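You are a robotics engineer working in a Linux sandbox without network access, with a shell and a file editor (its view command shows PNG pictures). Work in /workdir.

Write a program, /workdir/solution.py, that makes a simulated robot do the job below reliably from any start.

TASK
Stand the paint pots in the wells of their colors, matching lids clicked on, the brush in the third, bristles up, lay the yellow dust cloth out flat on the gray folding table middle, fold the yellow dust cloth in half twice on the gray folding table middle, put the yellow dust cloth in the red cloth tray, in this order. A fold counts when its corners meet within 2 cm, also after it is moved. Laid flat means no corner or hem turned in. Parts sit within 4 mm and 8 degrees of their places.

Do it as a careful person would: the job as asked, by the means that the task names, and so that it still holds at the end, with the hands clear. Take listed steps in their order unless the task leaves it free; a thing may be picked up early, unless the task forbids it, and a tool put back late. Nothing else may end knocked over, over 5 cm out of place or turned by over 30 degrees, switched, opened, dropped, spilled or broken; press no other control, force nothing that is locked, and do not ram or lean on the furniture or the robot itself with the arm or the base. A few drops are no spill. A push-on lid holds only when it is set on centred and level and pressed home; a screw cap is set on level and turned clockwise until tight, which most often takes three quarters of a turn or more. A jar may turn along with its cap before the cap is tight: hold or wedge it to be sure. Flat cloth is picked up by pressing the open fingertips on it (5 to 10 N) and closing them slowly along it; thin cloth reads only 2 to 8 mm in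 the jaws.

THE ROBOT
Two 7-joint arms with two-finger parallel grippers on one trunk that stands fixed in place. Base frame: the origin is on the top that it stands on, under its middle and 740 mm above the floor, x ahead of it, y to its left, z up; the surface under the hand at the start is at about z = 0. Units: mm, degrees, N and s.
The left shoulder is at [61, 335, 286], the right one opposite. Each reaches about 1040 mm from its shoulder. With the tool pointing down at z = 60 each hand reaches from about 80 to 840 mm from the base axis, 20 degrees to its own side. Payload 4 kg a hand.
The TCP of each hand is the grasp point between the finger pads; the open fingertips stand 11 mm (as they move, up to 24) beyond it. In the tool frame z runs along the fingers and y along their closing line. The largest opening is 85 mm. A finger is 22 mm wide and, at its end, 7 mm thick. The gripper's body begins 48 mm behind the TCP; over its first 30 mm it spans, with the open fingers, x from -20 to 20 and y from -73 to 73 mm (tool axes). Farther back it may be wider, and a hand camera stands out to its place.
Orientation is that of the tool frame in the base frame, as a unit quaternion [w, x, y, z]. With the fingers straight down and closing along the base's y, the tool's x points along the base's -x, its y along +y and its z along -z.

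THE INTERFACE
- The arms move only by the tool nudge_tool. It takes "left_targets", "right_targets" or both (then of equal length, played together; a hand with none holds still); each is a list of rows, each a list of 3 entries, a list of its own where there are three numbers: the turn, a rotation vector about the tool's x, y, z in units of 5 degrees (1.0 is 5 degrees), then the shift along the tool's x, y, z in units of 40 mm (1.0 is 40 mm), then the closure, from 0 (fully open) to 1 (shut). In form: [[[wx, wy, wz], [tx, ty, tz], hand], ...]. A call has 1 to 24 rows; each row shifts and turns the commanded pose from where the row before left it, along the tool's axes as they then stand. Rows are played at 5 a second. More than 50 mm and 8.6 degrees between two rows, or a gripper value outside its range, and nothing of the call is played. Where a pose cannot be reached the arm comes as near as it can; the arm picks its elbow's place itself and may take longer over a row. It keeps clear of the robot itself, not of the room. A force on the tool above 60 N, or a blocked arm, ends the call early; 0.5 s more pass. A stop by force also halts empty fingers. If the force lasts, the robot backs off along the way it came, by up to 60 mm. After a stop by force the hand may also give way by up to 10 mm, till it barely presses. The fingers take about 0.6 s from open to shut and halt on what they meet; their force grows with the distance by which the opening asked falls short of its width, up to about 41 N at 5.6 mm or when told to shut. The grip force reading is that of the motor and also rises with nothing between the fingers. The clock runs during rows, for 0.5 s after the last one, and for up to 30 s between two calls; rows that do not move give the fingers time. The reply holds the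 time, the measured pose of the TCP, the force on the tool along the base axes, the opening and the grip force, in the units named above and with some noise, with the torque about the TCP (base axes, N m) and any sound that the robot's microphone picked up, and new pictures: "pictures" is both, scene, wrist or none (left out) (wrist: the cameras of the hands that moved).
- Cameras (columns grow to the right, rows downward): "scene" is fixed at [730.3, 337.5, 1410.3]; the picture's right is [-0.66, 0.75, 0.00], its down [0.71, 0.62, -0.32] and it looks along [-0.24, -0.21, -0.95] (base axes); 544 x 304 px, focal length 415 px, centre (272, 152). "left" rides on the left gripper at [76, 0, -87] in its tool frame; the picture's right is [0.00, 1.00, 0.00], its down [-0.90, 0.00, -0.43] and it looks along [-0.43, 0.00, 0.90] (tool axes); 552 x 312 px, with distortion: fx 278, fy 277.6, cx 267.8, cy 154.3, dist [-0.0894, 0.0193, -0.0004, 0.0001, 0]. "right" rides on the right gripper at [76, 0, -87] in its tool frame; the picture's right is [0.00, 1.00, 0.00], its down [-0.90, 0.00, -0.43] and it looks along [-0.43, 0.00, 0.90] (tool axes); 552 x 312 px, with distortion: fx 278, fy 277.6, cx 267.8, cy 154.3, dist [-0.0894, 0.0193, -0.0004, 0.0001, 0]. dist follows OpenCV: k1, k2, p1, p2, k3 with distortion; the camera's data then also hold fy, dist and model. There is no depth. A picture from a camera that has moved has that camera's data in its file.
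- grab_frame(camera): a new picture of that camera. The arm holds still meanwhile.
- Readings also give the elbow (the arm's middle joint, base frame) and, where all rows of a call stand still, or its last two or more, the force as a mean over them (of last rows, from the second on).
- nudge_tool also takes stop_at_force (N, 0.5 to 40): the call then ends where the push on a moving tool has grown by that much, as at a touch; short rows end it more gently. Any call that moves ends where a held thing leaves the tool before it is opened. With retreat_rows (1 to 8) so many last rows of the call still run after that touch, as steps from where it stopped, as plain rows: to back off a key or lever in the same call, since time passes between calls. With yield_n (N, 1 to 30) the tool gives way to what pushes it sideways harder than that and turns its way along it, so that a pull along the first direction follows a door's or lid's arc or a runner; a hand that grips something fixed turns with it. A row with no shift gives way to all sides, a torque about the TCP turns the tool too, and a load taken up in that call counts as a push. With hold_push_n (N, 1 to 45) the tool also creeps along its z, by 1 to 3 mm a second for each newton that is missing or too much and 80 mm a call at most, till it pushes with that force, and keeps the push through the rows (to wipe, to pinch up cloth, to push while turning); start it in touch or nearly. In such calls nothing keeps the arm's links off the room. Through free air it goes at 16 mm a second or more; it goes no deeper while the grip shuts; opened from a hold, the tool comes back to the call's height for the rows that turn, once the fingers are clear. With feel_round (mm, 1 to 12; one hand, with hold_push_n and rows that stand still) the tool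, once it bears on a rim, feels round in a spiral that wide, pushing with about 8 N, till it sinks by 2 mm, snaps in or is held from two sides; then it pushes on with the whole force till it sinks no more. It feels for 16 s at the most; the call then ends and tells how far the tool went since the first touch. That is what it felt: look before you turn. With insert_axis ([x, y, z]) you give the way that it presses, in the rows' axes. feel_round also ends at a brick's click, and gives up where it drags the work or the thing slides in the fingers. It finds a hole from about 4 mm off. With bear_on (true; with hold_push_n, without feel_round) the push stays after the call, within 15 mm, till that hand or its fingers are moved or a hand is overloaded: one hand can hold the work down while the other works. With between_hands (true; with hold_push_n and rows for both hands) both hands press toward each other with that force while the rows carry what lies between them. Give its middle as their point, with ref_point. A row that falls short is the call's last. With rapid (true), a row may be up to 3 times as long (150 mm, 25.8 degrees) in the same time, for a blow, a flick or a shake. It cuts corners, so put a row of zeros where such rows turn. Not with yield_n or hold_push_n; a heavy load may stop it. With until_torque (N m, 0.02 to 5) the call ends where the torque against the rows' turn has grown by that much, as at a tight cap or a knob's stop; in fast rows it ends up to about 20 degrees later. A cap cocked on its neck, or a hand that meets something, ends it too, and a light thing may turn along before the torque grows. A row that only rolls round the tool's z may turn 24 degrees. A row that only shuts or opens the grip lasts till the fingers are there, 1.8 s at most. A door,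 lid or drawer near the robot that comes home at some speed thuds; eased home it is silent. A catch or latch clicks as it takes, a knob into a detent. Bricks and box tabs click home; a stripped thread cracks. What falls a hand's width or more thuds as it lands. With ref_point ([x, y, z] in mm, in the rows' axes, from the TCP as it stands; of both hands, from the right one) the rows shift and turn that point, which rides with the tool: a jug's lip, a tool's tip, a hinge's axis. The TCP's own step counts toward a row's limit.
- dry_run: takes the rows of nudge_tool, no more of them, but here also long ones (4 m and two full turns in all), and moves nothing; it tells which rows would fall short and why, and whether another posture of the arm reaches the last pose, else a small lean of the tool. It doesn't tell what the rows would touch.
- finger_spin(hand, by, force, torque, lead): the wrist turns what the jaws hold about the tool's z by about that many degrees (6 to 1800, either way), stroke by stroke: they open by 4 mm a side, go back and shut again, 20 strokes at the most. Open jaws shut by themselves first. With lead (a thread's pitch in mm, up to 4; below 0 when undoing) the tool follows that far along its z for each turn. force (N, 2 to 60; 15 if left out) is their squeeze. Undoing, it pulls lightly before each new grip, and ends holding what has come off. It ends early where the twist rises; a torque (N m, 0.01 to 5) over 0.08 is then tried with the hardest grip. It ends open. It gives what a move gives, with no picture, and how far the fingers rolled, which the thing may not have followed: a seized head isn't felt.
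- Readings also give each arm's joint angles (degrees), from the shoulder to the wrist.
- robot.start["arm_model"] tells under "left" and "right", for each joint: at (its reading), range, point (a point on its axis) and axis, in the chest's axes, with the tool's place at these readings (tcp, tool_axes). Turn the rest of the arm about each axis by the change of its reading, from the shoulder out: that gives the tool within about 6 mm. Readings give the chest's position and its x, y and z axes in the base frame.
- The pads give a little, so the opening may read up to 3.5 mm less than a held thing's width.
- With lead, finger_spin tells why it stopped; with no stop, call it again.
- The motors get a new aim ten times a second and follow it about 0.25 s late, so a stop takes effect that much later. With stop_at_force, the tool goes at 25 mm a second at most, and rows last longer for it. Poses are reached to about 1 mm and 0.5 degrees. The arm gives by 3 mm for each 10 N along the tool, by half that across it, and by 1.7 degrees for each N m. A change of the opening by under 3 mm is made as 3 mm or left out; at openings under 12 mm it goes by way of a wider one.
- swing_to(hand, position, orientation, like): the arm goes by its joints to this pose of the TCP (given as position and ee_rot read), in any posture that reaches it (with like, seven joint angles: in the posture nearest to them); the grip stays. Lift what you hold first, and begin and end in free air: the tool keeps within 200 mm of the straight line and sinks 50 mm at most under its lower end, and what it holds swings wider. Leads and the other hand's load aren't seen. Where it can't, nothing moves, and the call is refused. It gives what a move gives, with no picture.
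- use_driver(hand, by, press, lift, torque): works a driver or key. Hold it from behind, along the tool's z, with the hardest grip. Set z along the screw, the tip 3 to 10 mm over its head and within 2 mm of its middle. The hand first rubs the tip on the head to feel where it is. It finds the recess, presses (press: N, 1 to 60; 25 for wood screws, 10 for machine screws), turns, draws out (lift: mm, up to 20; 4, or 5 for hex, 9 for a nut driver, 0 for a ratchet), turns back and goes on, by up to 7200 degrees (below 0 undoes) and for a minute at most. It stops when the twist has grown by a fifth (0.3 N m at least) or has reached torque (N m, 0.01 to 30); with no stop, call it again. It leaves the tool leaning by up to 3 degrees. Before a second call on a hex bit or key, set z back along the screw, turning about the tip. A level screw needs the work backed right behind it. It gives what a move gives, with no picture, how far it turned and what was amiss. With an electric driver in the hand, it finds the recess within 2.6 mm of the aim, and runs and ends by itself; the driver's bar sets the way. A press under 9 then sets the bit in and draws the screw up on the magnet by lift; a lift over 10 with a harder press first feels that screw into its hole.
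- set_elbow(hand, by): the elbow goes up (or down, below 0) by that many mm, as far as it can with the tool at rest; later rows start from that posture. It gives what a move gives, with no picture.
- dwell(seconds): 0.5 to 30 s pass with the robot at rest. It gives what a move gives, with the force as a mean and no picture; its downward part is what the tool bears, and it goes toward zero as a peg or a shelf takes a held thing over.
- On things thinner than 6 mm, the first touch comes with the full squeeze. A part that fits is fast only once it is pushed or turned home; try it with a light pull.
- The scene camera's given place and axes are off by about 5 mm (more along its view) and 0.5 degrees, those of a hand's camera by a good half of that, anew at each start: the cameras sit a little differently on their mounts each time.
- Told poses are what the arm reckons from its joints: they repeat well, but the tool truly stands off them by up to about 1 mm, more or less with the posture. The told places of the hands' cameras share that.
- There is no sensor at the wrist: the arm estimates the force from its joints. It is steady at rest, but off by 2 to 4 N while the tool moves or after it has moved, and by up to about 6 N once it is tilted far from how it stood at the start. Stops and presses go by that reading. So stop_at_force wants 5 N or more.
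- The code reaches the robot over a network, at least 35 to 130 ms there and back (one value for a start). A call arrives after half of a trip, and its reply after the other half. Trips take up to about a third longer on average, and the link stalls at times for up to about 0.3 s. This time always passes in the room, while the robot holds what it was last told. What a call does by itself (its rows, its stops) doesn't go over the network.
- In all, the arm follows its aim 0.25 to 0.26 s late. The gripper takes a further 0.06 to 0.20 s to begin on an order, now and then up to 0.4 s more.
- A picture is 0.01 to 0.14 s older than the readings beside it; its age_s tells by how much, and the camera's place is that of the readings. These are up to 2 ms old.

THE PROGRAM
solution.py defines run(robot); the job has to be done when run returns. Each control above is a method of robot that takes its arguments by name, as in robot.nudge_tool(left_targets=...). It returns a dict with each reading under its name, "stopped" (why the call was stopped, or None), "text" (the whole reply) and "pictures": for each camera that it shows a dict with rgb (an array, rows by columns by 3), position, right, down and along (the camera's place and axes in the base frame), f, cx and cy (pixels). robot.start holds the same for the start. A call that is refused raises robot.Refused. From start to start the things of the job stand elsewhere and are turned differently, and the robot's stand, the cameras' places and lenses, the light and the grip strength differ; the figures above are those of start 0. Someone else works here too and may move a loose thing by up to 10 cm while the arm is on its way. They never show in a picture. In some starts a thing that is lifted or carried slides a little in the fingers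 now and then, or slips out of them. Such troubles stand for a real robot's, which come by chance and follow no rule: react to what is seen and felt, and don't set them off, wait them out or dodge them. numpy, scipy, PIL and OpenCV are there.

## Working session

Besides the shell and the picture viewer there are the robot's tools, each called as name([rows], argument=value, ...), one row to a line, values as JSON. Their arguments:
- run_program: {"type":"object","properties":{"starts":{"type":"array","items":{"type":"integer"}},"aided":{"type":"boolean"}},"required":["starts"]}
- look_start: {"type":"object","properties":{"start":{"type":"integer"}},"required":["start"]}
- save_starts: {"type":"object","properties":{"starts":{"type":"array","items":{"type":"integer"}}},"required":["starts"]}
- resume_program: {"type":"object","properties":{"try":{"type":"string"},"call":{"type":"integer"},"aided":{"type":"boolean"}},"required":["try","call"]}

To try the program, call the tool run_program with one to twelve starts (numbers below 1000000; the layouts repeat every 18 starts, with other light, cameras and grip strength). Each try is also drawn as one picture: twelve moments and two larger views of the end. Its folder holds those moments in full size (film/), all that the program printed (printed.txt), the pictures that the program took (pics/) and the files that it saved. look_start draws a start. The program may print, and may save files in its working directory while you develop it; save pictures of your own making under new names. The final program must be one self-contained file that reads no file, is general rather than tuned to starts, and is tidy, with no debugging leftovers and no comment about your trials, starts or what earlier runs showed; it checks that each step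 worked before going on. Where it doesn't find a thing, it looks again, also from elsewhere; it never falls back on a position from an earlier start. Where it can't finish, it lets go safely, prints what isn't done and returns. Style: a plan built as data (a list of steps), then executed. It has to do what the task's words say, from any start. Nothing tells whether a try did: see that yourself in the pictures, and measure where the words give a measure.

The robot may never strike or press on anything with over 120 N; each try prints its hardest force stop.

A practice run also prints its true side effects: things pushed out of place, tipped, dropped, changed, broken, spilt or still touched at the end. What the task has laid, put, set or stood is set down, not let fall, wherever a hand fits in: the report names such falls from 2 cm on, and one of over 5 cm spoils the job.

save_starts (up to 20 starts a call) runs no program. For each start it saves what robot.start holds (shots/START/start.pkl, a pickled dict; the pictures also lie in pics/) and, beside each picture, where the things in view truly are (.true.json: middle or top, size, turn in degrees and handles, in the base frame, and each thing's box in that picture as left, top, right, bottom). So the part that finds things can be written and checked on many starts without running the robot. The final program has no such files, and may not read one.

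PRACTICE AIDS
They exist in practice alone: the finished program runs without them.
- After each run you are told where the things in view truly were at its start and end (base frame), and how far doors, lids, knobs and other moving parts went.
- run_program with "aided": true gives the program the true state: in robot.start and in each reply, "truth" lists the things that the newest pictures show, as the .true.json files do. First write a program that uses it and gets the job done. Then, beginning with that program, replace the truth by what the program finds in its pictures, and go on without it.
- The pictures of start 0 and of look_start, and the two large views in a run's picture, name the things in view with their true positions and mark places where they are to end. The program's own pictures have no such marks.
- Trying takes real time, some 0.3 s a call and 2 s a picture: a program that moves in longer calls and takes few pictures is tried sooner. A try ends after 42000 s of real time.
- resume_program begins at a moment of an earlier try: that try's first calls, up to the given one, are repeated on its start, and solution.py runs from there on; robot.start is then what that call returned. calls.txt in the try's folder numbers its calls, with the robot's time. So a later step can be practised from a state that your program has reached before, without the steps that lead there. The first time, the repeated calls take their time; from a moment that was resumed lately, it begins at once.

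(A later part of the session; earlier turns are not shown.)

```bash
cd /workdir; cat src/e_parts.py src/f_sheet.py
```

```text
# ---------------------------------------------------------------- looking about

SURVEY = (((430, 330), 450, 0), ((640, 300), 450, 0), ((540, 20), 430, -20))
FURTHER = (((560, 440), 340, 30), ((700, 160), 340, -10), ((340, 400), 340, 20), ((400, 130), 340, -20),
           ((700, 420), 340, 10), ((480, -120), 380, -40), ((260, 60), 400, -20))
HALF_TABLE = np.array([540.0, 450.0])


class Scene:
    """What the left hand's camera has shown of the table and the things on it."""

    def __init__(self, body):
        self.body, self.hand = body, body.left
        self.mount, self.gray = np.zeros(6), None
        self.holder, self.tray = Holder(), Tray()
        self.parts = {part.name: part for part in (
            Pot("cream pot", "cream"), Pot("green pot", "green"), Lid("cream lid", "cream"), Lid("green lid", "green"),
            Brush("brush", "handle"))}
        self.seated, self.heap, self.middle = [], [], None
        body.things = self.blocks

    def blocks(self, without=()):
        things = [thing for thing in (self.holder, self.tray, *self.parts.values()) if thing not in without]
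        return [piece for thing in things if thing.xy is not None for piece in thing.blocks] + self.heap

    def shoot(self):
        picture = self.body.robot.grab_frame(camera="left")["pictures"]["left"]
        view = View(picture, self.hand.opening, self.mount, np.ones(3) if self.gray is None else self.gray)
        if self.gray is None:
            colours = view.plan(0, view.place, 150, 5)[1].reshape(-1, 3)
            shade, red, blue = np.median(colours, 0)
            self.gray = np.exp(shade + np.array([red, 0, blue]))
            view.balance(self.gray)
        return view

    def look(self, xy, height, yaw=None, tilt=CAMERA_TILT):
        """A picture of this place from above, taken in an easy pose near the one asked for."""
        hand = self.hand
        yaw = hand.outward(xy) / 2 if yaw is None else yaw
        options = np.array(list(itertools.product((0, -25, 25, -50, 50, -80, 80), (0, -8, 8, -16, 16, -24), (0, -40))))
        poses = np.array([view_pose(xy, height + lower, yaw + turn, tilt + more, hand.aim[6]) for turn, more, lower in options])
        costs = self.body.rate({hand: poses[:, None]}) + ((options / [50, 12, 40]) ** 2).sum(1)
        self.body.travel({hand: poses[np.argmin(costs)]})
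        self.body.play(Path(hand).wait(1))
        return self.shoot()

    def follow_holder(self, view):
        seen = self.holder.find(view)
        for part in self.seated if seen else ():
            part.xy = self.holder.well(part.colour)
        return seen

    def assign(self, parts, views, near, reach, foot=0.0):
        """Seeks these parts round a place, no two of them on one spot; gives those that were found."""
        grid = np.mgrid[-reach:reach:4.0, -reach:reach:4.0].reshape(2, -1).T + near[:2]
        taken = [piece for thing in (self.holder, *self.parts.values()) if thing not in parts and thing.xy is not None
                 and not (foot and thing is self.holder) for piece in thing.blocks]
        grid = grid[plan_gap(grid, np.array(taken)).min(1) > 6] if taken else grid
        options = [[(score, xy) for score, xy in sightings(part, views, grid, foot) if score > part.LEAST_MATCH]
                   + [(0.0, None)] for part in parts]

        def worth(choice):
            places = [xy for _, xy in choice if xy is not None]
            return sum(score for score, _ in choice) - any(apart(a, b) < 32 for a, b in itertools.combinations(places, 2))

        found = []
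        for part, (_, xy) in zip(parts, max(itertools.product(*options), key=worth)):
            if xy is not None:
                part.xy, part.foot = xy, foot
                found.append(part)
        return found

    def mark_heap(self, views):
        """Notes where the crumpled cloth lies, to keep clear of it."""
        cells = np.zeros((0, 2))
        for view in views:
            grid, colours, seen = view.plan(10, (320, 80), 360, 6)
            cells = np.vstack([cells, grid[opened((likeness(colours, "yellow") > 0.4) & seen, 1)]])
        spots, counts = np.unique(np.round(cells / 45) * 45, axis=0, return_counts=True)
        self.heap = [block(xy, xy, 20, 35) for xy in spots[counts > 30]]

    def survey(self):
        """Finds the table's edges and all that stands on it, and learns how the camera sits."""
        body, parts = self.body, list(self.parts.values())
        body.travel({self.hand: view_pose(*SURVEY[0]), body.right: body.rest_pose(body.right)})
        views, calibrated = [], False
        for count, spot in enumerate(SURVEY + FURTHER, 1):
            views.append(self.look(*spot))
            for box in (self.holder, self.tray):
                if box.xy is None or apart(box.xy, views[-1].place) < 200:
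                    box.find(views[-1], views[-1].place, 400)
            if count < len(SURVEY) or self.holder.xy is None:
                continue
            if not calibrated:
                calibrated = self.calibrate()
                for view in views:
                    view.mount(self.mount)
            edges = table_edge(views, 0, (100, 480)), table_edge(views, 1, (280, 680))
            if len(self.assign(parts, views, np.array([520, 200]), 420)) == len(parts) and None not in edges \
                    and self.tray.xy is not None:
                break
        if self.holder.xy is None or None in edges:
            raise Trouble("the pot holder or the table's edges were not found")
        self.middle = np.array(edges) - HALF_TABLE
        body.table = table_top(edges[1])
        self.mark_heap(views)

    def calibrate(self):
        """Learns how the camera sits from pictures of the holder from four sides."""
        views = []
        for yaw, height, tilt in ((-100, 250, 20), (-10, 240, 25), (80, 250, 20), (10, 250, 5)):
            views.append(self.look(self.holder.xy, height, yaw, tilt))
            self.holder.find(views[-1])
        mount, miss = self.holder.calibrate(views)
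        if miss < 1.5:
            self.mount = mount
            views[-1].mount(mount)
            self.holder.find(views[-1])
        return miss < 1.5

    def seek(self, part):
        """Looks for a loose part: where it was last known, and then all over the table."""
        views, was = [], part.xy
        for spot in (((was, 330),) if was is not None else ()) + SURVEY + FURTHER:
            views.append(self.look(*spot))
            if apart(views[-1].place, self.holder.xy) < 160:
                self.follow_holder(views[-1])
            loose = [other for other in self.parts.values() if other not in self.seated
                     and (other is part or other.xy is not None and apart(other.xy, views[-1].place) < 200)]
            for foot in (0.0, self.holder.TOP):
                near, reach = (self.holder.xy, 100) if foot else (views[-1].place, 400)
                if part in self.assign([part] if foot else loose, views[-1:], near, reach, foot):
                    return
        raise Trouble(f"the {part.name} was not found")


# ---------------------------------------------------------------- handling pots, lids and the brush

class PartHandler:
    """The left hand's work with things that stand."""

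    def __init__(self, scene):
        self.scene, self.body, self.hand = scene, scene.body, scene.hand
        self.grasp = None                                   # the held part's foot and axis, in the tool's axes

    @staticmethod
    def held_at(part, xy, foot, yaw, lean, room=0.0):
        """The hand's pose when the part stands so in its fingers, which are open by some room."""
        p = tip_pose(xy, foot + part.GRIP + 11 * math.sin(math.radians(abs(lean))), yaw, heading(yaw) * lean, part.WIDTH)
        return moved(p, heading(yaw) * math.tan(math.radians(lean)) * min(12.0, (part.HEIGHT - part.GRIP) / 2),
                     opening=min(FULL_OPEN, part.WIDTH + room))

    def seat(self, part):
        """Where a part belongs: the place, the height of the rim that it has to pass, and that of its underside."""
        holder = self.scene.holder
        if isinstance(part, Lid):
            return self.pot_of(part).xy, holder.FLOOR + Pot.HEIGHT, holder.FLOOR + Pot.HEIGHT - Lid.DEPTH
        return holder.well(part.colour), holder.TOP, holder.FLOOR

    def pot_of(self, lid):
        return self.scene.parts[f"{lid.colour} pot"]

    def others(self, part):
        return self.scene.blocks([part, self.pot_of(part)] if isinstance(part, Lid) else [part])

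    def holds(self, part):
        """The cheapest way to hold a part from where it stands to its seat: two headings and a lean."""
        hand, leans, row = self.hand, (0, -7, 7, -14, 14, -22, 22, -30, 30), self.scene.holder.yaw
        goal, _, floor = self.seat(part)
        picks = hand.outward(part.xy) + np.arange(-135, 136, 15)
        places = np.array([yaw + turn for yaw in hand.yaws(goal, row) for turn in (0, -20, 20)])
        costs = []
        for xy, foot, yaws, room, back in ((part.xy, part.foot, picks, 26, 0), (goal, floor, places, 14, 45)):
            lows = [self.held_at(part, xy, foot, yaw, lean, room) for lean in leans for yaw in yaws]
            ways = [[moved(low, -heading(low[3]) * back, 110 - back), moved(low, dz=25), low] for low in lows]
            costs.append(Rehearsal(hand, ways, [self.body.table] + self.others(part), steps=1).cost.reshape(len(leans), -1))
        total = costs[0][:, :, None] + costs[1][:, None] + (np.array(leans)[:, None, None] / 7) ** 2 \
            + ((picks[:, None] - places) / 120) ** 2 + ((picks[:, None] - hand.aim[3]) / 150) ** 2 \
            + (wrap(places - row) / 25) ** 2
        lean, pick, place = np.unravel_index(np.argmin(total), total.shape)
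        if total.min() >= FORBIDDEN:
            raise Trouble(f"no way to hold the {part.name}")
        return picks[pick], places[place], leans[lean]

    def still_there(self, part, within):
        """Measures a part that stands under the hand; tells whether it was near where it was thought to be."""
        view, was = self.scene.shoot(), part.xy
        place, share = part.fit(view, part.place)
        if share < 0.55 and self.scene.assign([part], [view], was, 140, part.foot):
            place, share = part.fit(view, part.place)
        if share < 0.45:
            raise Trouble(f"the {part.name} is not where it was")
        part.xy = place[:2]
        return apart(part.xy, was) < within

    def pick(self, part):
        """Closes the fingers on a part; gives the heading with which to set it down."""
        body, hand = self.body, self.hand
        for _ in range(4):
            yaw, end_yaw, lean = self.holds(part)

            def low(room=26):
                return self.held_at(part, part.xy, part.foot, yaw, lean, room)

            body.travel({hand: moved(low(FULL_OPEN), dz=max(105, part.HEIGHT + 35) - part.GRIP)})
            if not self.still_there(part, 12):
                continue
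            body.play(Path(hand).to(moved(low(), dz=part.HEIGHT - part.GRIP + 14)).wait(1))
            if not self.still_there(part, 8):
                continue
            body.play(Path(hand).to(moved(low(), dz=part.HEIGHT - part.GRIP + 6)))
            if body.play(Path(hand).to(low(), speed=25), stop_at_force=12) or not self.still_there(part, 3):
                body.play(Path(hand).up(part.HEIGHT + 20, speed=120))
                continue
            body.play(Path(hand).grip(part.WIDTH - part.SQUEEZE, 2).wait(2))
            if abs(hand.opening - part.WIDTH) > 3:
                raise Trouble(f"the fingers missed the {part.name}")
            self.note_grasp(part.place)
            return end_yaw
        raise Trouble(f"the {part.name} could not be reached")

    def note_grasp(self, place):
        upward = Rotation.from_rotvec(place[3:], degrees=True).apply((0, 0, 1))
        self.grasp = np.array([place[:3] - self.hand.pose[:3], upward]) @ axes_of(self.hand.pose)

    def held_place(self):
        foot, upward = self.grasp @ axes_of(self.hand.pose).T
        tilt = unit(np.cross((0, 0, 1), upward)) * math.degrees(math.acos(min(1.0, upward[2])))
        return np.r_[self.hand.pose[:3] + foot, tilt]

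    def upright_at(self, xy, foot, yaw):
        """The pose with this heading in which the held part stands upright at a place."""
        axes = Rotation.from_rotvec(-self.held_place()[3:], degrees=True).as_matrix() @ axes_of(self.hand.pose)
        turn = yaw - pose_of(np.zeros(3), axes, yaw, 0)[3]
        axes = Rotation.from_rotvec((0, 0, turn), degrees=True).as_matrix() @ axes
        return pose_of(np.r_[xy, foot] - axes @ self.grasp[0], axes, yaw, self.hand.aim[6])

    def carry(self, part, hover, foot):
        """Takes the held part, low and round the other things, to a pose in which its underside is this high."""
        start, ways, extra = self.hand.aim, [], []
        side, lifted = np.r_[unit(across(hover - start)), np.zeros(5)], self.held_place()[2] + 20
        for low, bow in itertools.product((24, 52, 88, 124), (0, -50, 50, -100, 100, -160, 160)):
            keys = start + np.outer([0, 0, 0.35, 0.7, 1, 1], hover - start) + np.outer([0, 0, bow, bow, 0, 0], side)
            keys[1:5, 2] = hover[2] - foot + np.maximum(low, [lifted, lifted, foot, foot])
            ways.append(keys), extra.append(low / 30 + abs(bow) / 80)
        ways, others = np.array(ways), np.array(self.scene.blocks([part]))
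        steps = ways[:, 1:-1, None] + np.diff(ways[:, 1:], axis=1)[:, :, None] * np.linspace(0, 1, 9)[:, None]
        steps = steps.reshape(len(ways), -1, 7)
        above = steps[..., 2:3] - hover[2] + foot - others[:, 5]
        room = np.maximum(plan_gap(steps, others) - part.WIDTH / 2, above * 0.7)
        cost = Rehearsal(self.hand, ways, [self.body.table, *others], True, leaving=True).cost + extra \
            + 3 * squeeze(room.min((1, 2)), 6, 20)
        way = ways[np.argmin(cost) if cost.min() < FORBIDDEN else -7]
        self.move(part, Path(self.hand).to(way[1], speed=90).through([way[2:]], 130).wait(1))

    def move(self, part, path):
        if self.body.play(path) or self.hand.opening < part.WIDTH - 3:
            part.xy, part.foot = self.hand.pose[:2], 0.0
            raise Trouble(f"the {part.name} slipped from the fingers")

    def sight(self, part):
        """Measures, in one picture, how the part lies in the fingers and where its seat is; tells whether the seat showed."""
        scene, axes = self.scene, axes_of(self.hand.pose)
        view, was = scene.shoot(), self.held_place()
        slides = [np.r_[axes[:, i] * size, 0, 0, 0] for i, size in enumerate((4, 0.3, 4))]
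        place, share = part.fit(view, was, np.array(slides[::2] + [slides[1], np.r_[0, 0, 0, axes[:, 1] * 2]]), search=(3, 5.4))
        if share > 0.45:
            change = place - was
            change[3:] *= np.linalg.norm(change[3:]) > 2.5
            self.note_grasp(was + change * (0.5 if np.linalg.norm(change) < 2 else 1))
        seen = scene.follow_holder(view)
        if isinstance(part, Lid):
            pot = self.pot_of(part)
            place, share = pot.fit(view, pot.place, hidden=scene.holder.TOP - scene.holder.FLOOR)
            seen = share > 0.5
            pot.xy = place[:2] if seen else pot.xy
        return seen

    def insert(self, part, yaw):
        """Lowers the held part onto its seat, looking anew each time that it stops on the rim."""
        body, hand = self.body, self.hand
        for offset in ((0, 0), (0, 0), (0, 0), (1.2, 0), (-1.2, 0), (0, 1.2), (0, -1.2)):
            goal, rim, floor = self.seat(part)
            self.carry(part, self.upright_at(goal - heading(yaw) * (part.WIDTH / 2 + 20), rim + 30, yaw), rim + 30)
            if not self.sight(part):
                self.move(part, Path(hand).up(130).wait(1))
                self.sight(part)
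                continue
            if apart(goal, self.seat(part)[0]) > 10:
                continue
            goal = self.seat(part)[0] + offset
            self.move(part, Path(hand).to(self.upright_at(goal, rim + 22, yaw), speed=110)
                      .to(self.upright_at(goal, rim + 5, yaw), speed=70).wait(1))
            body.heard = ""
            for _ in range(2):
                body.play(Path(hand).to(self.upright_at(goal, floor - 4, yaw), speed=20), stop_at_force=6)
                if self.held_place()[2] < floor + (rim - floor) * 0.55:
                    return
                if self.held_place()[2] < rim + 1.5:
                    break
            self.move(part, Path(hand).up(14, speed=70))
        raise Trouble(f"the {part.name} does not go into its place")

    def release(self, part):
        self.body.play(Path(self.hand).grip(part.WIDTH + 14, 2).wait(1))
        self.body.play(Path(self.hand).up(max(60, part.HEIGHT - part.GRIP + 20), speed=120).wait(1))
        self.grasp = None

    def click_home(self, lid):
        """Presses on the middle of a lid, harder and harder, till it snaps."""
        body, hand = self.body, self.hand
        top = tip_pose(lid.xy, lid.foot + lid.HEIGHT + 7, hand.aim[3], hand.aim[4:6])
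        body.play(Path(hand).grip(0, 2).to(top, speed=120))
        body.play(Path(hand).up(-14, speed=20), stop_at_force=8)
        for force in (20, 33, 45):
            if "snap" not in body.heard:
                body.play(Path(hand).wait(8), hold_push_n=force)
        if "snap" not in body.heard:
            body.play(Path(hand).up(-2.5, rows=4).wait(2))
        body.play(Path(hand).up(20, speed=50).up(45).grip(lid.WIDTH + 14, 2))
        return "snap" in body.heard

    def sits(self, part):
        """Whether a picture shows the part on its seat."""
        view = self.scene.shoot()
        place, share = part.fit(view, part.place, hidden=self.scene.holder.TOP - part.foot)
        self.scene.follow_holder(view)
        return share > 0.4 and apart(place, self.scene.holder.well(part.colour)) < 3.5

    def put_down(self, part):
        """Stands a part that is still held on a free spot of the table."""
        spots = self.scene.holder.xy + np.mgrid[-200:61:20, 100:301:20].reshape(2, -1).T
        spot = spots[np.argmax(np.minimum(plan_gap(spots, np.array(self.scene.blocks([part]))).min(1), 80))]
        self.carry(part, self.upright_at(spot, 30, self.hand.aim[3]), 30)
        self.body.play(Path(self.hand).up(-45, speed=25), stop_at_force=6)
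        part.xy, part.foot = spot, 0.0

    def fit_in(self, name):
        """Takes a part to its seat; raises Trouble where several tries have failed."""
        scene, hand, part = self.scene, self.hand, self.scene.parts[name]
        if isinstance(part, Lid) and self.pot_of(part) not in scene.seated:
            raise Trouble("its pot is not in the well")
        for attempt in range(5):
            try:
                if attempt or part.xy is None:
                    self.recover(part)
                self.insert(part, self.pick(part))
                part.xy, _, part.foot = self.seat(part)
                self.release(part)
                if isinstance(part, Lid) and "snap" not in self.body.heard and not self.click_home(part):
                    raise Trouble("the lid did not click")
                if not self.sits(part):
                    raise Trouble(f"the {name} does not sit in its place")
                scene.seated.append(part)
                return
            except Trouble as trouble:
                print(f"{name}: {trouble}")
                if self.grasp is not None and hand.opening > part.WIDTH - 2.5:
                    with contextlib.suppress(Trouble):
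                        self.put_down(part)
                self.release(part)
        raise Trouble("all tries failed")

    def recover(self, part):
        """Finds a part again, on its seat or elsewhere."""
        if part.xy is not None and part.foot > 1:
            view = self.scene.look(part.xy, 240)
            self.scene.follow_holder(view)
            if part.fit(view, part.place, hidden=self.scene.holder.TOP - part.foot)[1] > 0.55:
                return
        self.scene.seek(part)


# ---------------------------------------------------------------- seeing the cloth

CLOTH = np.array([330.0, 270.0])


def fit_line(points):
    """A point on the line through these points, its direction, and how far they stray from it."""
    dx, dy, x, y = cv2.fitLine(np.float32(points), cv2.DIST_HUBER, 0.7, 0.01, 0.01)[:, 0].astype(float)
    along = np.array([dx, dy]) * np.sign(np.array([dx, dy]) @ (points[-1] - points[0]))
    return np.array([x, y]), along, float(np.std((points - (x, y)) @ across(along)))


def crossing(first, second):
    normal = across(second[1])
    return first[0] + first[1] * ((second[0] - first[0]) @ normal) / (first[1] @ normal + 1e-9)


@dataclasses.dataclass(eq=False)
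class Corner:
    """A point of the outline that may be one of the cloth's corners."""
    xy: np.ndarray
    inward: float
    index: int
    trust: float


class Sheet:
    """The cloth as one picture shows it from above: its outline runs anticlockwise, a point to each mm."""

    def __init__(self, view, near, reach=330, z=2.0):
        self.grid, colours, seen = view.plan(z, near, reach, 1.0)
        self.shade = colours[..., 0]
        yellow = (colours[..., 2] < -0.52) & (colours[..., 1] < 0.6) & (colours[..., 1] < -0.45 * colours[..., 2]) & seen
        found = blobs(opened(closed(yellow, 2), 2), 2500)
        if not found:
            raise Trouble("the cloth is not in sight")
        self.mask = ndimage.binary_fill_holes(found[0])
        border = max(cv2.findContours(self.mask.astype(np.uint8), cv2.RETR_EXTERNAL, cv2.CHAIN_APPROX_NONE)[0], key=len)[:, 0]
        self.whole = ndimage.minimum_filter(seen, 9, mode="constant")[border[:, 1], border[:, 0]].mean() > 0.985
        points = ndimage.gaussian_filter1d(self.grid[border[:, 1], border[:, 0]], 1.5, axis=0, mode="wrap")
        points = points[::int(np.sign(cv2.contourArea(np.float32(points), True)))]
        run = np.r_[0, np.cumsum(np.linalg.norm(np.diff(points, axis=0), axis=1))]
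        self.outline = np.array([np.interp(np.arange(run[-1]), run, column) for column in points.T]).T
        self.area, self.centre = float(self.mask.sum()), self.grid[self.mask].mean(0)

    def stretch(self, first, last):
        return self.outline.take(np.arange(first, last), 0, mode="wrap")

    def quad(self):
        """The four-sided figure that fits the outline; its first side is a long one."""
        box = rectangle(*box_round(self.outline))[::-1]
        box = np.roll(box, int(apart(box[0], box[1]) < apart(box[1], box[2])), 0)
        lines = []
        for a, b in zip(box, np.roll(box, -1, 0)):
            along, depth = ((self.outline - a) @ np.c_[unit(b - a), across(unit(b - a))]).T
            mine = (depth < 45) & (along > 14) & (along < apart(a, b) - 14)
            lines.append(fit_line(self.outline[mine][np.argsort(along[mine])]) if mine.sum() > 20 else (a, unit(b - a)))
        return np.array([crossing(lines[i - 1], lines[i]) for i in range(4)])

    def flaws(self, size):
        """How far the outline is from a rectangle of this size, in mm: in its sides' lengths, and at its worst point."""
        quad = self.quad()
        lengths = np.linalg.norm(np.roll(quad, -1, 0) - quad, axis=1)
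        sides = np.array([block(a, b, 0, 0) for a, b in zip(quad, np.roll(quad, 1, 0))])
        cut = np.linalg.norm(self.outline[:, None] - quad, axis=2).min(0)
        return lengths - np.tile(size, 2), max(cut.max(), plan_gap(self.outline, sides).min(1).max())

    def roughness(self, region):
        """The steepest changes of shade within a region, in per cent for each mm."""
        slopes = np.hypot(*np.gradient(cv2.GaussianBlur(self.shade, (0, 0), 1.8)))
        return 100 * float(np.percentile(slopes[region], 97)) if region.any() else math.inf

    def inside(self, margin):
        return cv2.distanceTransform(self.mask.astype(np.uint8), cv2.DIST_L2, 3) > margin

    def corners(self):
        """The outline's points that look most like a corner lying flat: sharp, square, straight-sided and smooth."""
        before, after = (np.roll(self.outline, step, 0) - self.outline for step in (14, -14))
        angles = np.degrees(np.arctan2(after[:, 0] * before[:, 1] - after[:, 1] * before[:, 0], (after * before).sum(1))) % 360
        inside, corners = self.inside(4), []
        for i in np.flatnonzero((angles == ndimage.minimum_filter1d(angles, 41, mode="wrap")) & (angles < 135)):
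            first, second = fit_line(self.stretch(i - 30, i - 4)), fit_line(self.stretch(i + 5, i + 31))
            angle = 180 - wrap(bearing(second[1]) - bearing(first[1]))
            blunt = min(apart(crossing(first, second), self.outline[i]), 8.0)
            inward = bearing(second[1] - first[1])
            rough = self.roughness(inside & (np.linalg.norm(self.grid - self.outline[i], axis=2) < 42))
            doubt = ((angle - 90) / 22) ** 2 + (max(0.0, blunt - 2) / 2.5) ** 2 + ((first[2] + second[2]) / 1.2) ** 2 \
                + min(3.0, (rough / 2.5) ** 2)
            corners.append(Corner(self.outline[i] - heading(inward) * min(blunt, 2.5), inward, i, math.exp(-doubt / 2)))
        return sorted(corners, key=lambda corner: -corner.trust)
```

```bash
cd /workdir; cat src/g_cloth.py src/dev.py
```

```text
# ---------------------------------------------------------------- handling the cloth
# Every move with the cloth is of one kind: pinch it, let it hang, glide it onto the table and let go.
# Held by two corners it spreads out. Held by the ends of its middle line it falls in half, corner on corner.

MIDDLE_SIZE = 400.0
ROBOT_BLOCKS = [block((0, 0), (0, 0), 50, 60), block((0, 0), (42, 0), 32, 110),
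                block((61, 335), (61, 335), 54, 300), block((61, -335), (61, -335), 54, 300)]


@dataclasses.dataclass
class Grip:
    """A place to pinch: the fingers close along the heading, give or take the play in degrees."""
    xy: np.ndarray
    heading: float
    opening: float
    play: float = 0.0
    height: float = 2.0
    doubt: float = 0.0
    roll: float = None          # a scoop: the finger ahead stands still, the other comes to it and ends so far rolled
    upright: float = 12.0       # the lean that costs one

    @property
    def held(self):
        return self.xy + heading(self.heading) * self.opening / 2 * (self.roll is not None)

    def stroke(self, low, opening):
        """The pose at this opening of a scoop that began in the pose low."""
        ahead = heading(self.heading)
        level = math.degrees(math.asin(min(0.45, self.height / (opening + 7))))
        roll = level + max(0.0, self.roll - 25) * (1 - opening / self.opening) ** 2
        c, s = heading(roll)
        z = max(self.height, (opening + 7) * s) - s * opening / 2
        side = across(ahead)
        return tip_pose(self.held - ahead * c * opening / 2, z, low[3], side * (low[4:6] @ side) + ahead * roll, opening)


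@dataclasses.dataclass
class Hold:
    """How the cloth hangs from its grips, and how it is to lie behind them when it has landed."""
    grips: list
    span: float                 # between the hands when the cloth is taut
    drop: float                 # from the fingertips down to the hem
    lead: float                 # of the cloth beyond the hands, ahead and to the sides
    body: float = None          # held by an edge: the heading from it into the cloth
    after: object = None        # from the corners of the landed cloth to the holds that may come next
    release: tuple = (10.0, 0.0)
    flip: bool = False
    width: float = None
    bias: float = 0.0           # so much more cloth goes to the half that lands below
    profile: np.ndarray = None  # distances ahead and heights of the fingertips as they lay it down
    lies: tuple = None          # how far it reaches behind the hands and ahead of them in the end

    def __post_init__(self):
        self.width = self.width or self.span + 2 * self.lead
        self.profile = glide(self.drop) if self.profile is None else self.profile
        self.lies = self.lies or (self.drop, self.lead)


def glide(drop):
    """Distances ahead and heights of the fingertips that lay a hanging cloth out behind them, hem first."""
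    return np.array([(0, drop + 18), (70, drop - 22), (drop / 2 + 58, drop / 2), (drop + 14, 32), (drop + 36, 0)])


class ClothHandler:
    def __init__(self, body, middle):
        self.body = body
        self.middle = middle

    @staticmethod
    def pinch_ways(hand, grip):
        """The ways down onto a grip, with their costs."""
        ways, costs = [], []
        for turn in (0.0, -grip.play, grip.play)[:3 if grip.play else 1]:
            for yaw in hand.yaws(grip.xy, grip.heading + 90 + turn):
                for lean in (0, -4, 4, -10, 10, -20, 20):
                    low = tip_pose(grip.xy + heading(yaw) * lean * 0.4, grip.height + abs(lean) * 0.17, yaw,
                                   heading(yaw) * lean, grip.opening)
                    if grip.roll is not None:
                        low = moved(grip.stroke(low, grip.opening), dz=abs(lean) * 0.17)
                    ways.append([moved(low, dz=SAFE_HEIGHT), moved(low, dz=40), low])
                    costs.append((turn / 30) ** 2 + (lean / grip.upright) ** 2)
        return np.array(ways), np.array(costs)

    def pinches(self, grips, keep=3):
        """The cheapest ways to take the grips, no two of them alike in their wrists' turns: (cost, {hand: (grip, way)})."""
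        found = []
        for hands in itertools.permutations(self.body.hands, len(grips)):
            options = [self.pinch_ways(hand, grip) for hand, grip in zip(hands, grips)]
            trials = [Rehearsal(hand, ways, self.body.blocks(), steps=1) for hand, (ways, _) in zip(hands, options)]
            costs = [trial.cost + extra for trial, (_, extra) in zip(trials, options)]
            picks = np.array(list(itertools.product(*[np.argsort(cost)[:10] for cost in costs])))
            total = sum(cost[pick] for cost, pick in zip(costs, picks.T))
            if len(hands) == 2:
                gaps = gap_between(trials[0].balls[picks[:, 0]], COARSE_RADII, trials[1].balls[picks[:, 1]], COARSE_RADII)
                total = total + 2 * squeeze(gaps.min(1), 10, 45)
            seen = []
            for i in np.argsort(total):
                ways = [trial.ways[pick] for trial, pick in zip(trials, picks[i])]
                yaws = np.array([way[0, 3] for way in ways])
                if total[i] < FORBIDDEN and all(abs(yaws - other).max() > 90 for other in seen):
                    seen.append(yaws)
                    found.append((float(total[i]), dict(zip(hands, zip(grips, ways)))))
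        return sorted(found, key=lambda option: option[0])[:keep]

    def outside(self, corners):
        """The share of a rectangle that lies outside the table's middle."""
        u, v = (share.reshape(-1, 1) for share in np.meshgrid(*[np.linspace(0.03, 0.97, 12)] * 2))
        points = corners[..., :1, :] + u * (corners[..., 1:2, :] - corners[..., :1, :]) \
            + v * (corners[..., 3:, :] - corners[..., :1, :])
        return np.clip((abs(points - self.middle).max(-1) - MIDDLE_SIZE / 2) / 24 + 0.5, 0, 1).mean(-1)

    def landings(self, hold):
        """Places to land the cloth on: rows of cost, the hands' last x and y, and their course; and the cloth's corners."""
        length, width, run = sum(hold.lies), hold.width, hold.profile[:, 0] - hold.profile[-1, 0]
        shifts = np.array([(x, y) for x in range(-40, 161, 20) for y in range(-120, 121, 30)], float)
        blocks = np.array(ROBOT_BLOCKS + self.body.things())
        swept = np.array([(u, v) for u in np.linspace(run[0], run.max() + 15, 9) for v in np.linspace(-0.5, 0.5, 9) * width])
        rows, corners = [], []
        for course in range(-180, 180, 15):
            centres = self.middle + shifts
            ends = centres + heading(course) * (length / 2 - hold.lies[1])
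            shapes = centres[:, None] + rectangle((0, 0), course, length, width)
            room = plan_gap(ends[:, None] + spun(swept, course), blocks).min((1, 2))
            cost = 25 * self.outside(shapes) + (shifts ** 2).sum(1) / 130 ** 2 + 2 * squeeze(room, 4, 25)
            best = np.argsort(cost)[[0, 1, 2, 4, 7, 11, 17, 25]]
            rows.append(np.c_[cost[best], ends[best], np.full(len(best), course)]), corners.append(shapes[best])
        rows, corners = np.vstack(rows), np.vstack(corners)
        return rows[rows[:, 0] < FORBIDDEN], corners[rows[:, 0] < FORBIDDEN]

    @staticmethod
    def flights(hold, taken, ends, courses, profile):
        """For each landing, each hand's keys from the pinch to the end of the glide, and how far the cloth turns."""
        places = np.array([grip.held for grip, _ in taken.values()])
        centre = places.mean(0)
        line = bearing(places[0] - places[-1]) if len(places) == 2 else hold.body + 90
        if hold.body is None:
            turns = wrap(courses - line - 90, 180)
        else:
            ahead = line + 90 + 180 * (abs(wrap(line + 90 - hold.body)) < 90)
            turns = wrap(courses - ahead - 180 * hold.flip)
        ahead_of = np.array([heading(course) for course in courses])
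        high = hold.drop + 45
        flights = {}
        for (hand, (grip, way)), side in zip(taken.items(), (1, -1) if len(places) == 2 else (0,)):
            half = np.array([[heading(line + turn * share) * side for share in (0, 0, 0.33, 0.67, 1) + (1,) * len(profile)]
                             for turn in turns])
            keys = np.zeros(half.shape[:2] + (7,))
            start = ends - ahead_of * profile[-1, 0]
            keys[:, :5, :2] = centre + (start - centre)[:, None] * np.array([0, 0, 0.33, 0.67, 1])[:, None]
            keys[:, 5:, :2] = start[:, None] + ahead_of[:, None] * profile[:, :1]
            keys[:, :, :2] += half * hold.span / 2
            keys[:, 0, :2] = grip.held
            keys[:, :, 2] = np.r_[min(110.0, hold.drop / 2), [high] * 4, profile[:-1, 1], profile[-1, 1] + hold.release[0]]
            twist = 0.0
            if hold.body is not None and side and grip.roll is None:
                inward = bearing(-heading(line) * side - heading(ahead))
                twist = wrap(inward - grip.heading)
                twist -= hold.flip * side * wrap(line - ahead)
            keys[:, :, 3] = way[-1, 3] + turns[:, None] * np.r_[0, 0, 0.33, 0.67, [1] * (1 + len(profile))] \
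                + twist * np.r_[0, 0.5, [1] * (3 + len(profile))]
            flights[hand] = keys
        wishes = ahead_of[:, None] * hold.release[1] * np.r_[[0] * (2 + len(profile)), 0.4, 0.9, 1][:, None]
        leans = easy_leans({hand: keys[:, :, :3].reshape(-1, 3) for hand, keys in flights.items()}, wishes.reshape(-1, 2))
        for hand, (_, way) in taken.items():
            keys = flights[hand]
            keys[:, :, 4:6] = leans[hand].reshape(wishes.shape)
            keys[:, 0, 4:6] = (keys[:, 0, 4:6] + way[-1, 4:6]) / 2
            flights[hand] = np.concatenate([np.tile(way[-1], (len(turns), 1, 1)), by_tips(keys)], 1)
            flights[hand][:, :2, :2] -= np.array([heading(angle) for angle in courses - turns])[:, None] * hold.bias
        return flights, turns

    def plan(self, hold, landings=None):
        """The best pinch and flight for a hold: (cost, the pinch, each hand's keys, the landed cloth's corners)."""
        rows, shapes = self.landings(hold) if landings is None else landings
        profile = hold.profile
        found, near = [], []
        for cost, taken in self.pinches(hold.grips):
            flights, turns = self.flights(hold, taken, rows[:, 1:3], rows[:, 3], profile)
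            total = cost + rows[:, 0] + (turns / 120) ** 2
            easy = np.ones(len(rows), bool)
            for hand, keys in flights.items():
                azimuth = np.degrees(np.arctan2(*(keys[:, :, 1::-1] - hand.model.shoulder[1::-1]).transpose(2, 0, 1)))
                easy &= abs(keys[:, :, 3] - azimuth).max(1) < 185
            picks = np.flatnonzero(easy)[np.argsort(total[easy])[:48]]
            if len(picks):
                rated = total[picks] + self.body.rate({hand: keys[picks] for hand, keys in flights.items()})
                found += [(value, taken, {hand: keys[i] for hand, keys in flights.items()}, shapes[i])
                          for value, i in zip(rated, picks) if value < FORBIDDEN]
                near += [(value, total[i], taken, {hand: keys[i] for hand, keys in flights.items()}, shapes[i])
                         for value, i in zip(rated, picks)]
        if not found:
            for _, cost, taken, flights, shape in sorted(near, key=lambda option: option[0])[:3]:
                value, flights = self.body.polish(flights, np.r_[[0.02] * (len(profile) + 4), 0.1, 0.3])
                found += [(cost + value, taken, flights, shape)] * bool(cost + value < FORBIDDEN)
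        best, tried = None, []
        for value, *rest in sorted(found, key=lambda option: option[0]):
            if len(tried) == 16 or best and value >= best[0] - 0.3:
                break
            if any(abs(rest[2] - shape).max() < 45 for shape in tried):
                continue
            tried.append(rest[2])
            if hold.after:
                value += min(FORBIDDEN / 2, hold.after(rest[2]))
            if not best or value < best[0]:
                best = (value, *rest)
        return best

    def ease(self, grips):
        """The cost of taking these grips."""
        return min([FORBIDDEN] + [cost for cost, _ in self.pinches(grips, 1)])

    def pinch(self, taken, flights, watch=lambda stage: None):
        body, hands = self.body, list(taken)
        grips = [grip for grip, _ in taken.values()]
        low = [flights[hand][0] for hand in hands]
        body.travel({hand: moved(p, dz=SAFE_HEIGHT) for hand, p in zip(hands, low)})
        body.play(Path(*hands).to(*[moved(p, dz=14) for p in low]).to(*[moved(p, dz=1) for p in low], rows=2))
        body.play(Path(*hands).wait(4), hold_push_n=7)
        watch("a")
        path = Path(*hands)
        if grips[0].roll is None:
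            path.grip(14, 2)
        else:
            for opening in np.arange(grips[0].opening - 3.5, 6, -3.5):
                path.to(*[grip.stroke(p, opening) + moved(hand.aim - p, opening=0) for hand, grip, p in zip(hands, grips, low)])
        body.play(path.grip(0), hold_push_n=7)
        watch("b")
        body.play(Path(*hands).up(25, speed=60))
        watch("c")

    def fly(self, flights):
        hands, keys = list(flights), [k[1:] for k in flights.values()]
        path = Path(*hands).through([k[:1] for k in keys], 130).through([k[1:6] for k in keys], 190).wait(4)
        return self.body.play(path) or self.body.play(
            Path(*hands).through([k[6:8] for k in keys], 150).through([k[8:] for k in keys], 90))

    def let_go(self, hands, opening):
        self.body.play(Path(*hands).grip(opening, 2).wait(2).up(40, speed=110).up(70))

# ---------------------------------------------------------------- DEV
import pickle, time, os
np.set_printoptions(precision=1, suppress=True, linewidth=200)
_play, _swing = Body.play, Body.swing
START = int(os.getcwd().split('start')[-1].split('_')[0]) if 'start' in os.getcwd().split('/')[-1] else -1
def log(*a):
    with open('log.txt', 'a') as f: print(*a, file=f)
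def _state(self, h, want):
    log('    ', h.side[0], ' '.join(f'{v:.1f}' for v in h.pose), '| err', ' '.join(f'{v:.1f}' for v in (h.pose - want)[:4]), '| F', ' '.join(f'{v:.1f}' for v in h.force), '| q', *np.degrees(h.joints).round().astype(int))
def _text(self):
    extra = [l for l in self.reply['text'].split('\n') if not l.startswith(('left', 'right', 'chest', 'clock', 'stopped', 'stops so'))]
    if extra: log('     TEXT', extra)
def _logged(self, path, **o):
    t = time.time(); want = dict(zip(path.hands, path.ends()))
    r = _play(self, path, **o)
    log(f"[{self.reply['clock']:.1f}] rows {len(path.rows[path.hands[0]])-1} real {time.time()-t:.0f} {o or ''} {(r or '')[:110]}")
    for h in path.hands: _state(self, h, want[h])
    _text(self)
    return r
def _swung(self, hand, goal):
    t = time.time(); r = _swing(self, hand, goal)
    log(f"[{self.reply['clock']:.1f}] SWING real {time.time()-t:.0f} {r or ''}"); _state(self, hand, goal); _text(self)
    return r
_elbow = Body.right_elbow
def _elbowed(self, hand):
    q = hand.joints.copy(); t = self.reply['clock']; _elbow(self, hand)
    if t != self.reply['clock']: log(f"[{self.reply['clock']:.1f}] ELBOW from", np.degrees(q).round()); _state(self, hand, hand.aim); _text(self)
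Body.play, Body.swing, Body.right_elbow = _logged, _swung, _elbowed
SHOTS = []
def truth(body, camera='scene', tag=''):
    r = body.robot.grab_frame(camera=camera)
    T = {t['name']: t for t in r.get('truth', [])}
    SHOTS.append(dict(tag=tag, camera=camera, pic=r['pictures'][camera], truth=T, opening={h.side: h.opening for h in body.hands}))
    pickle.dump(SHOTS, open('shots.pkl', 'wb'))
    c = T.get('yellow dust cloth')
    if c: log('CLOTH', tag, np.array(c['own_corners']).astype(int).tolist(), 'open', c['lies_open'], 'top', c['top_z'])
    return T
def corners(body, camera='scene', tag=''):
    return np.array(truth(body, camera, tag)['yellow dust cloth']['own_corners'])
```

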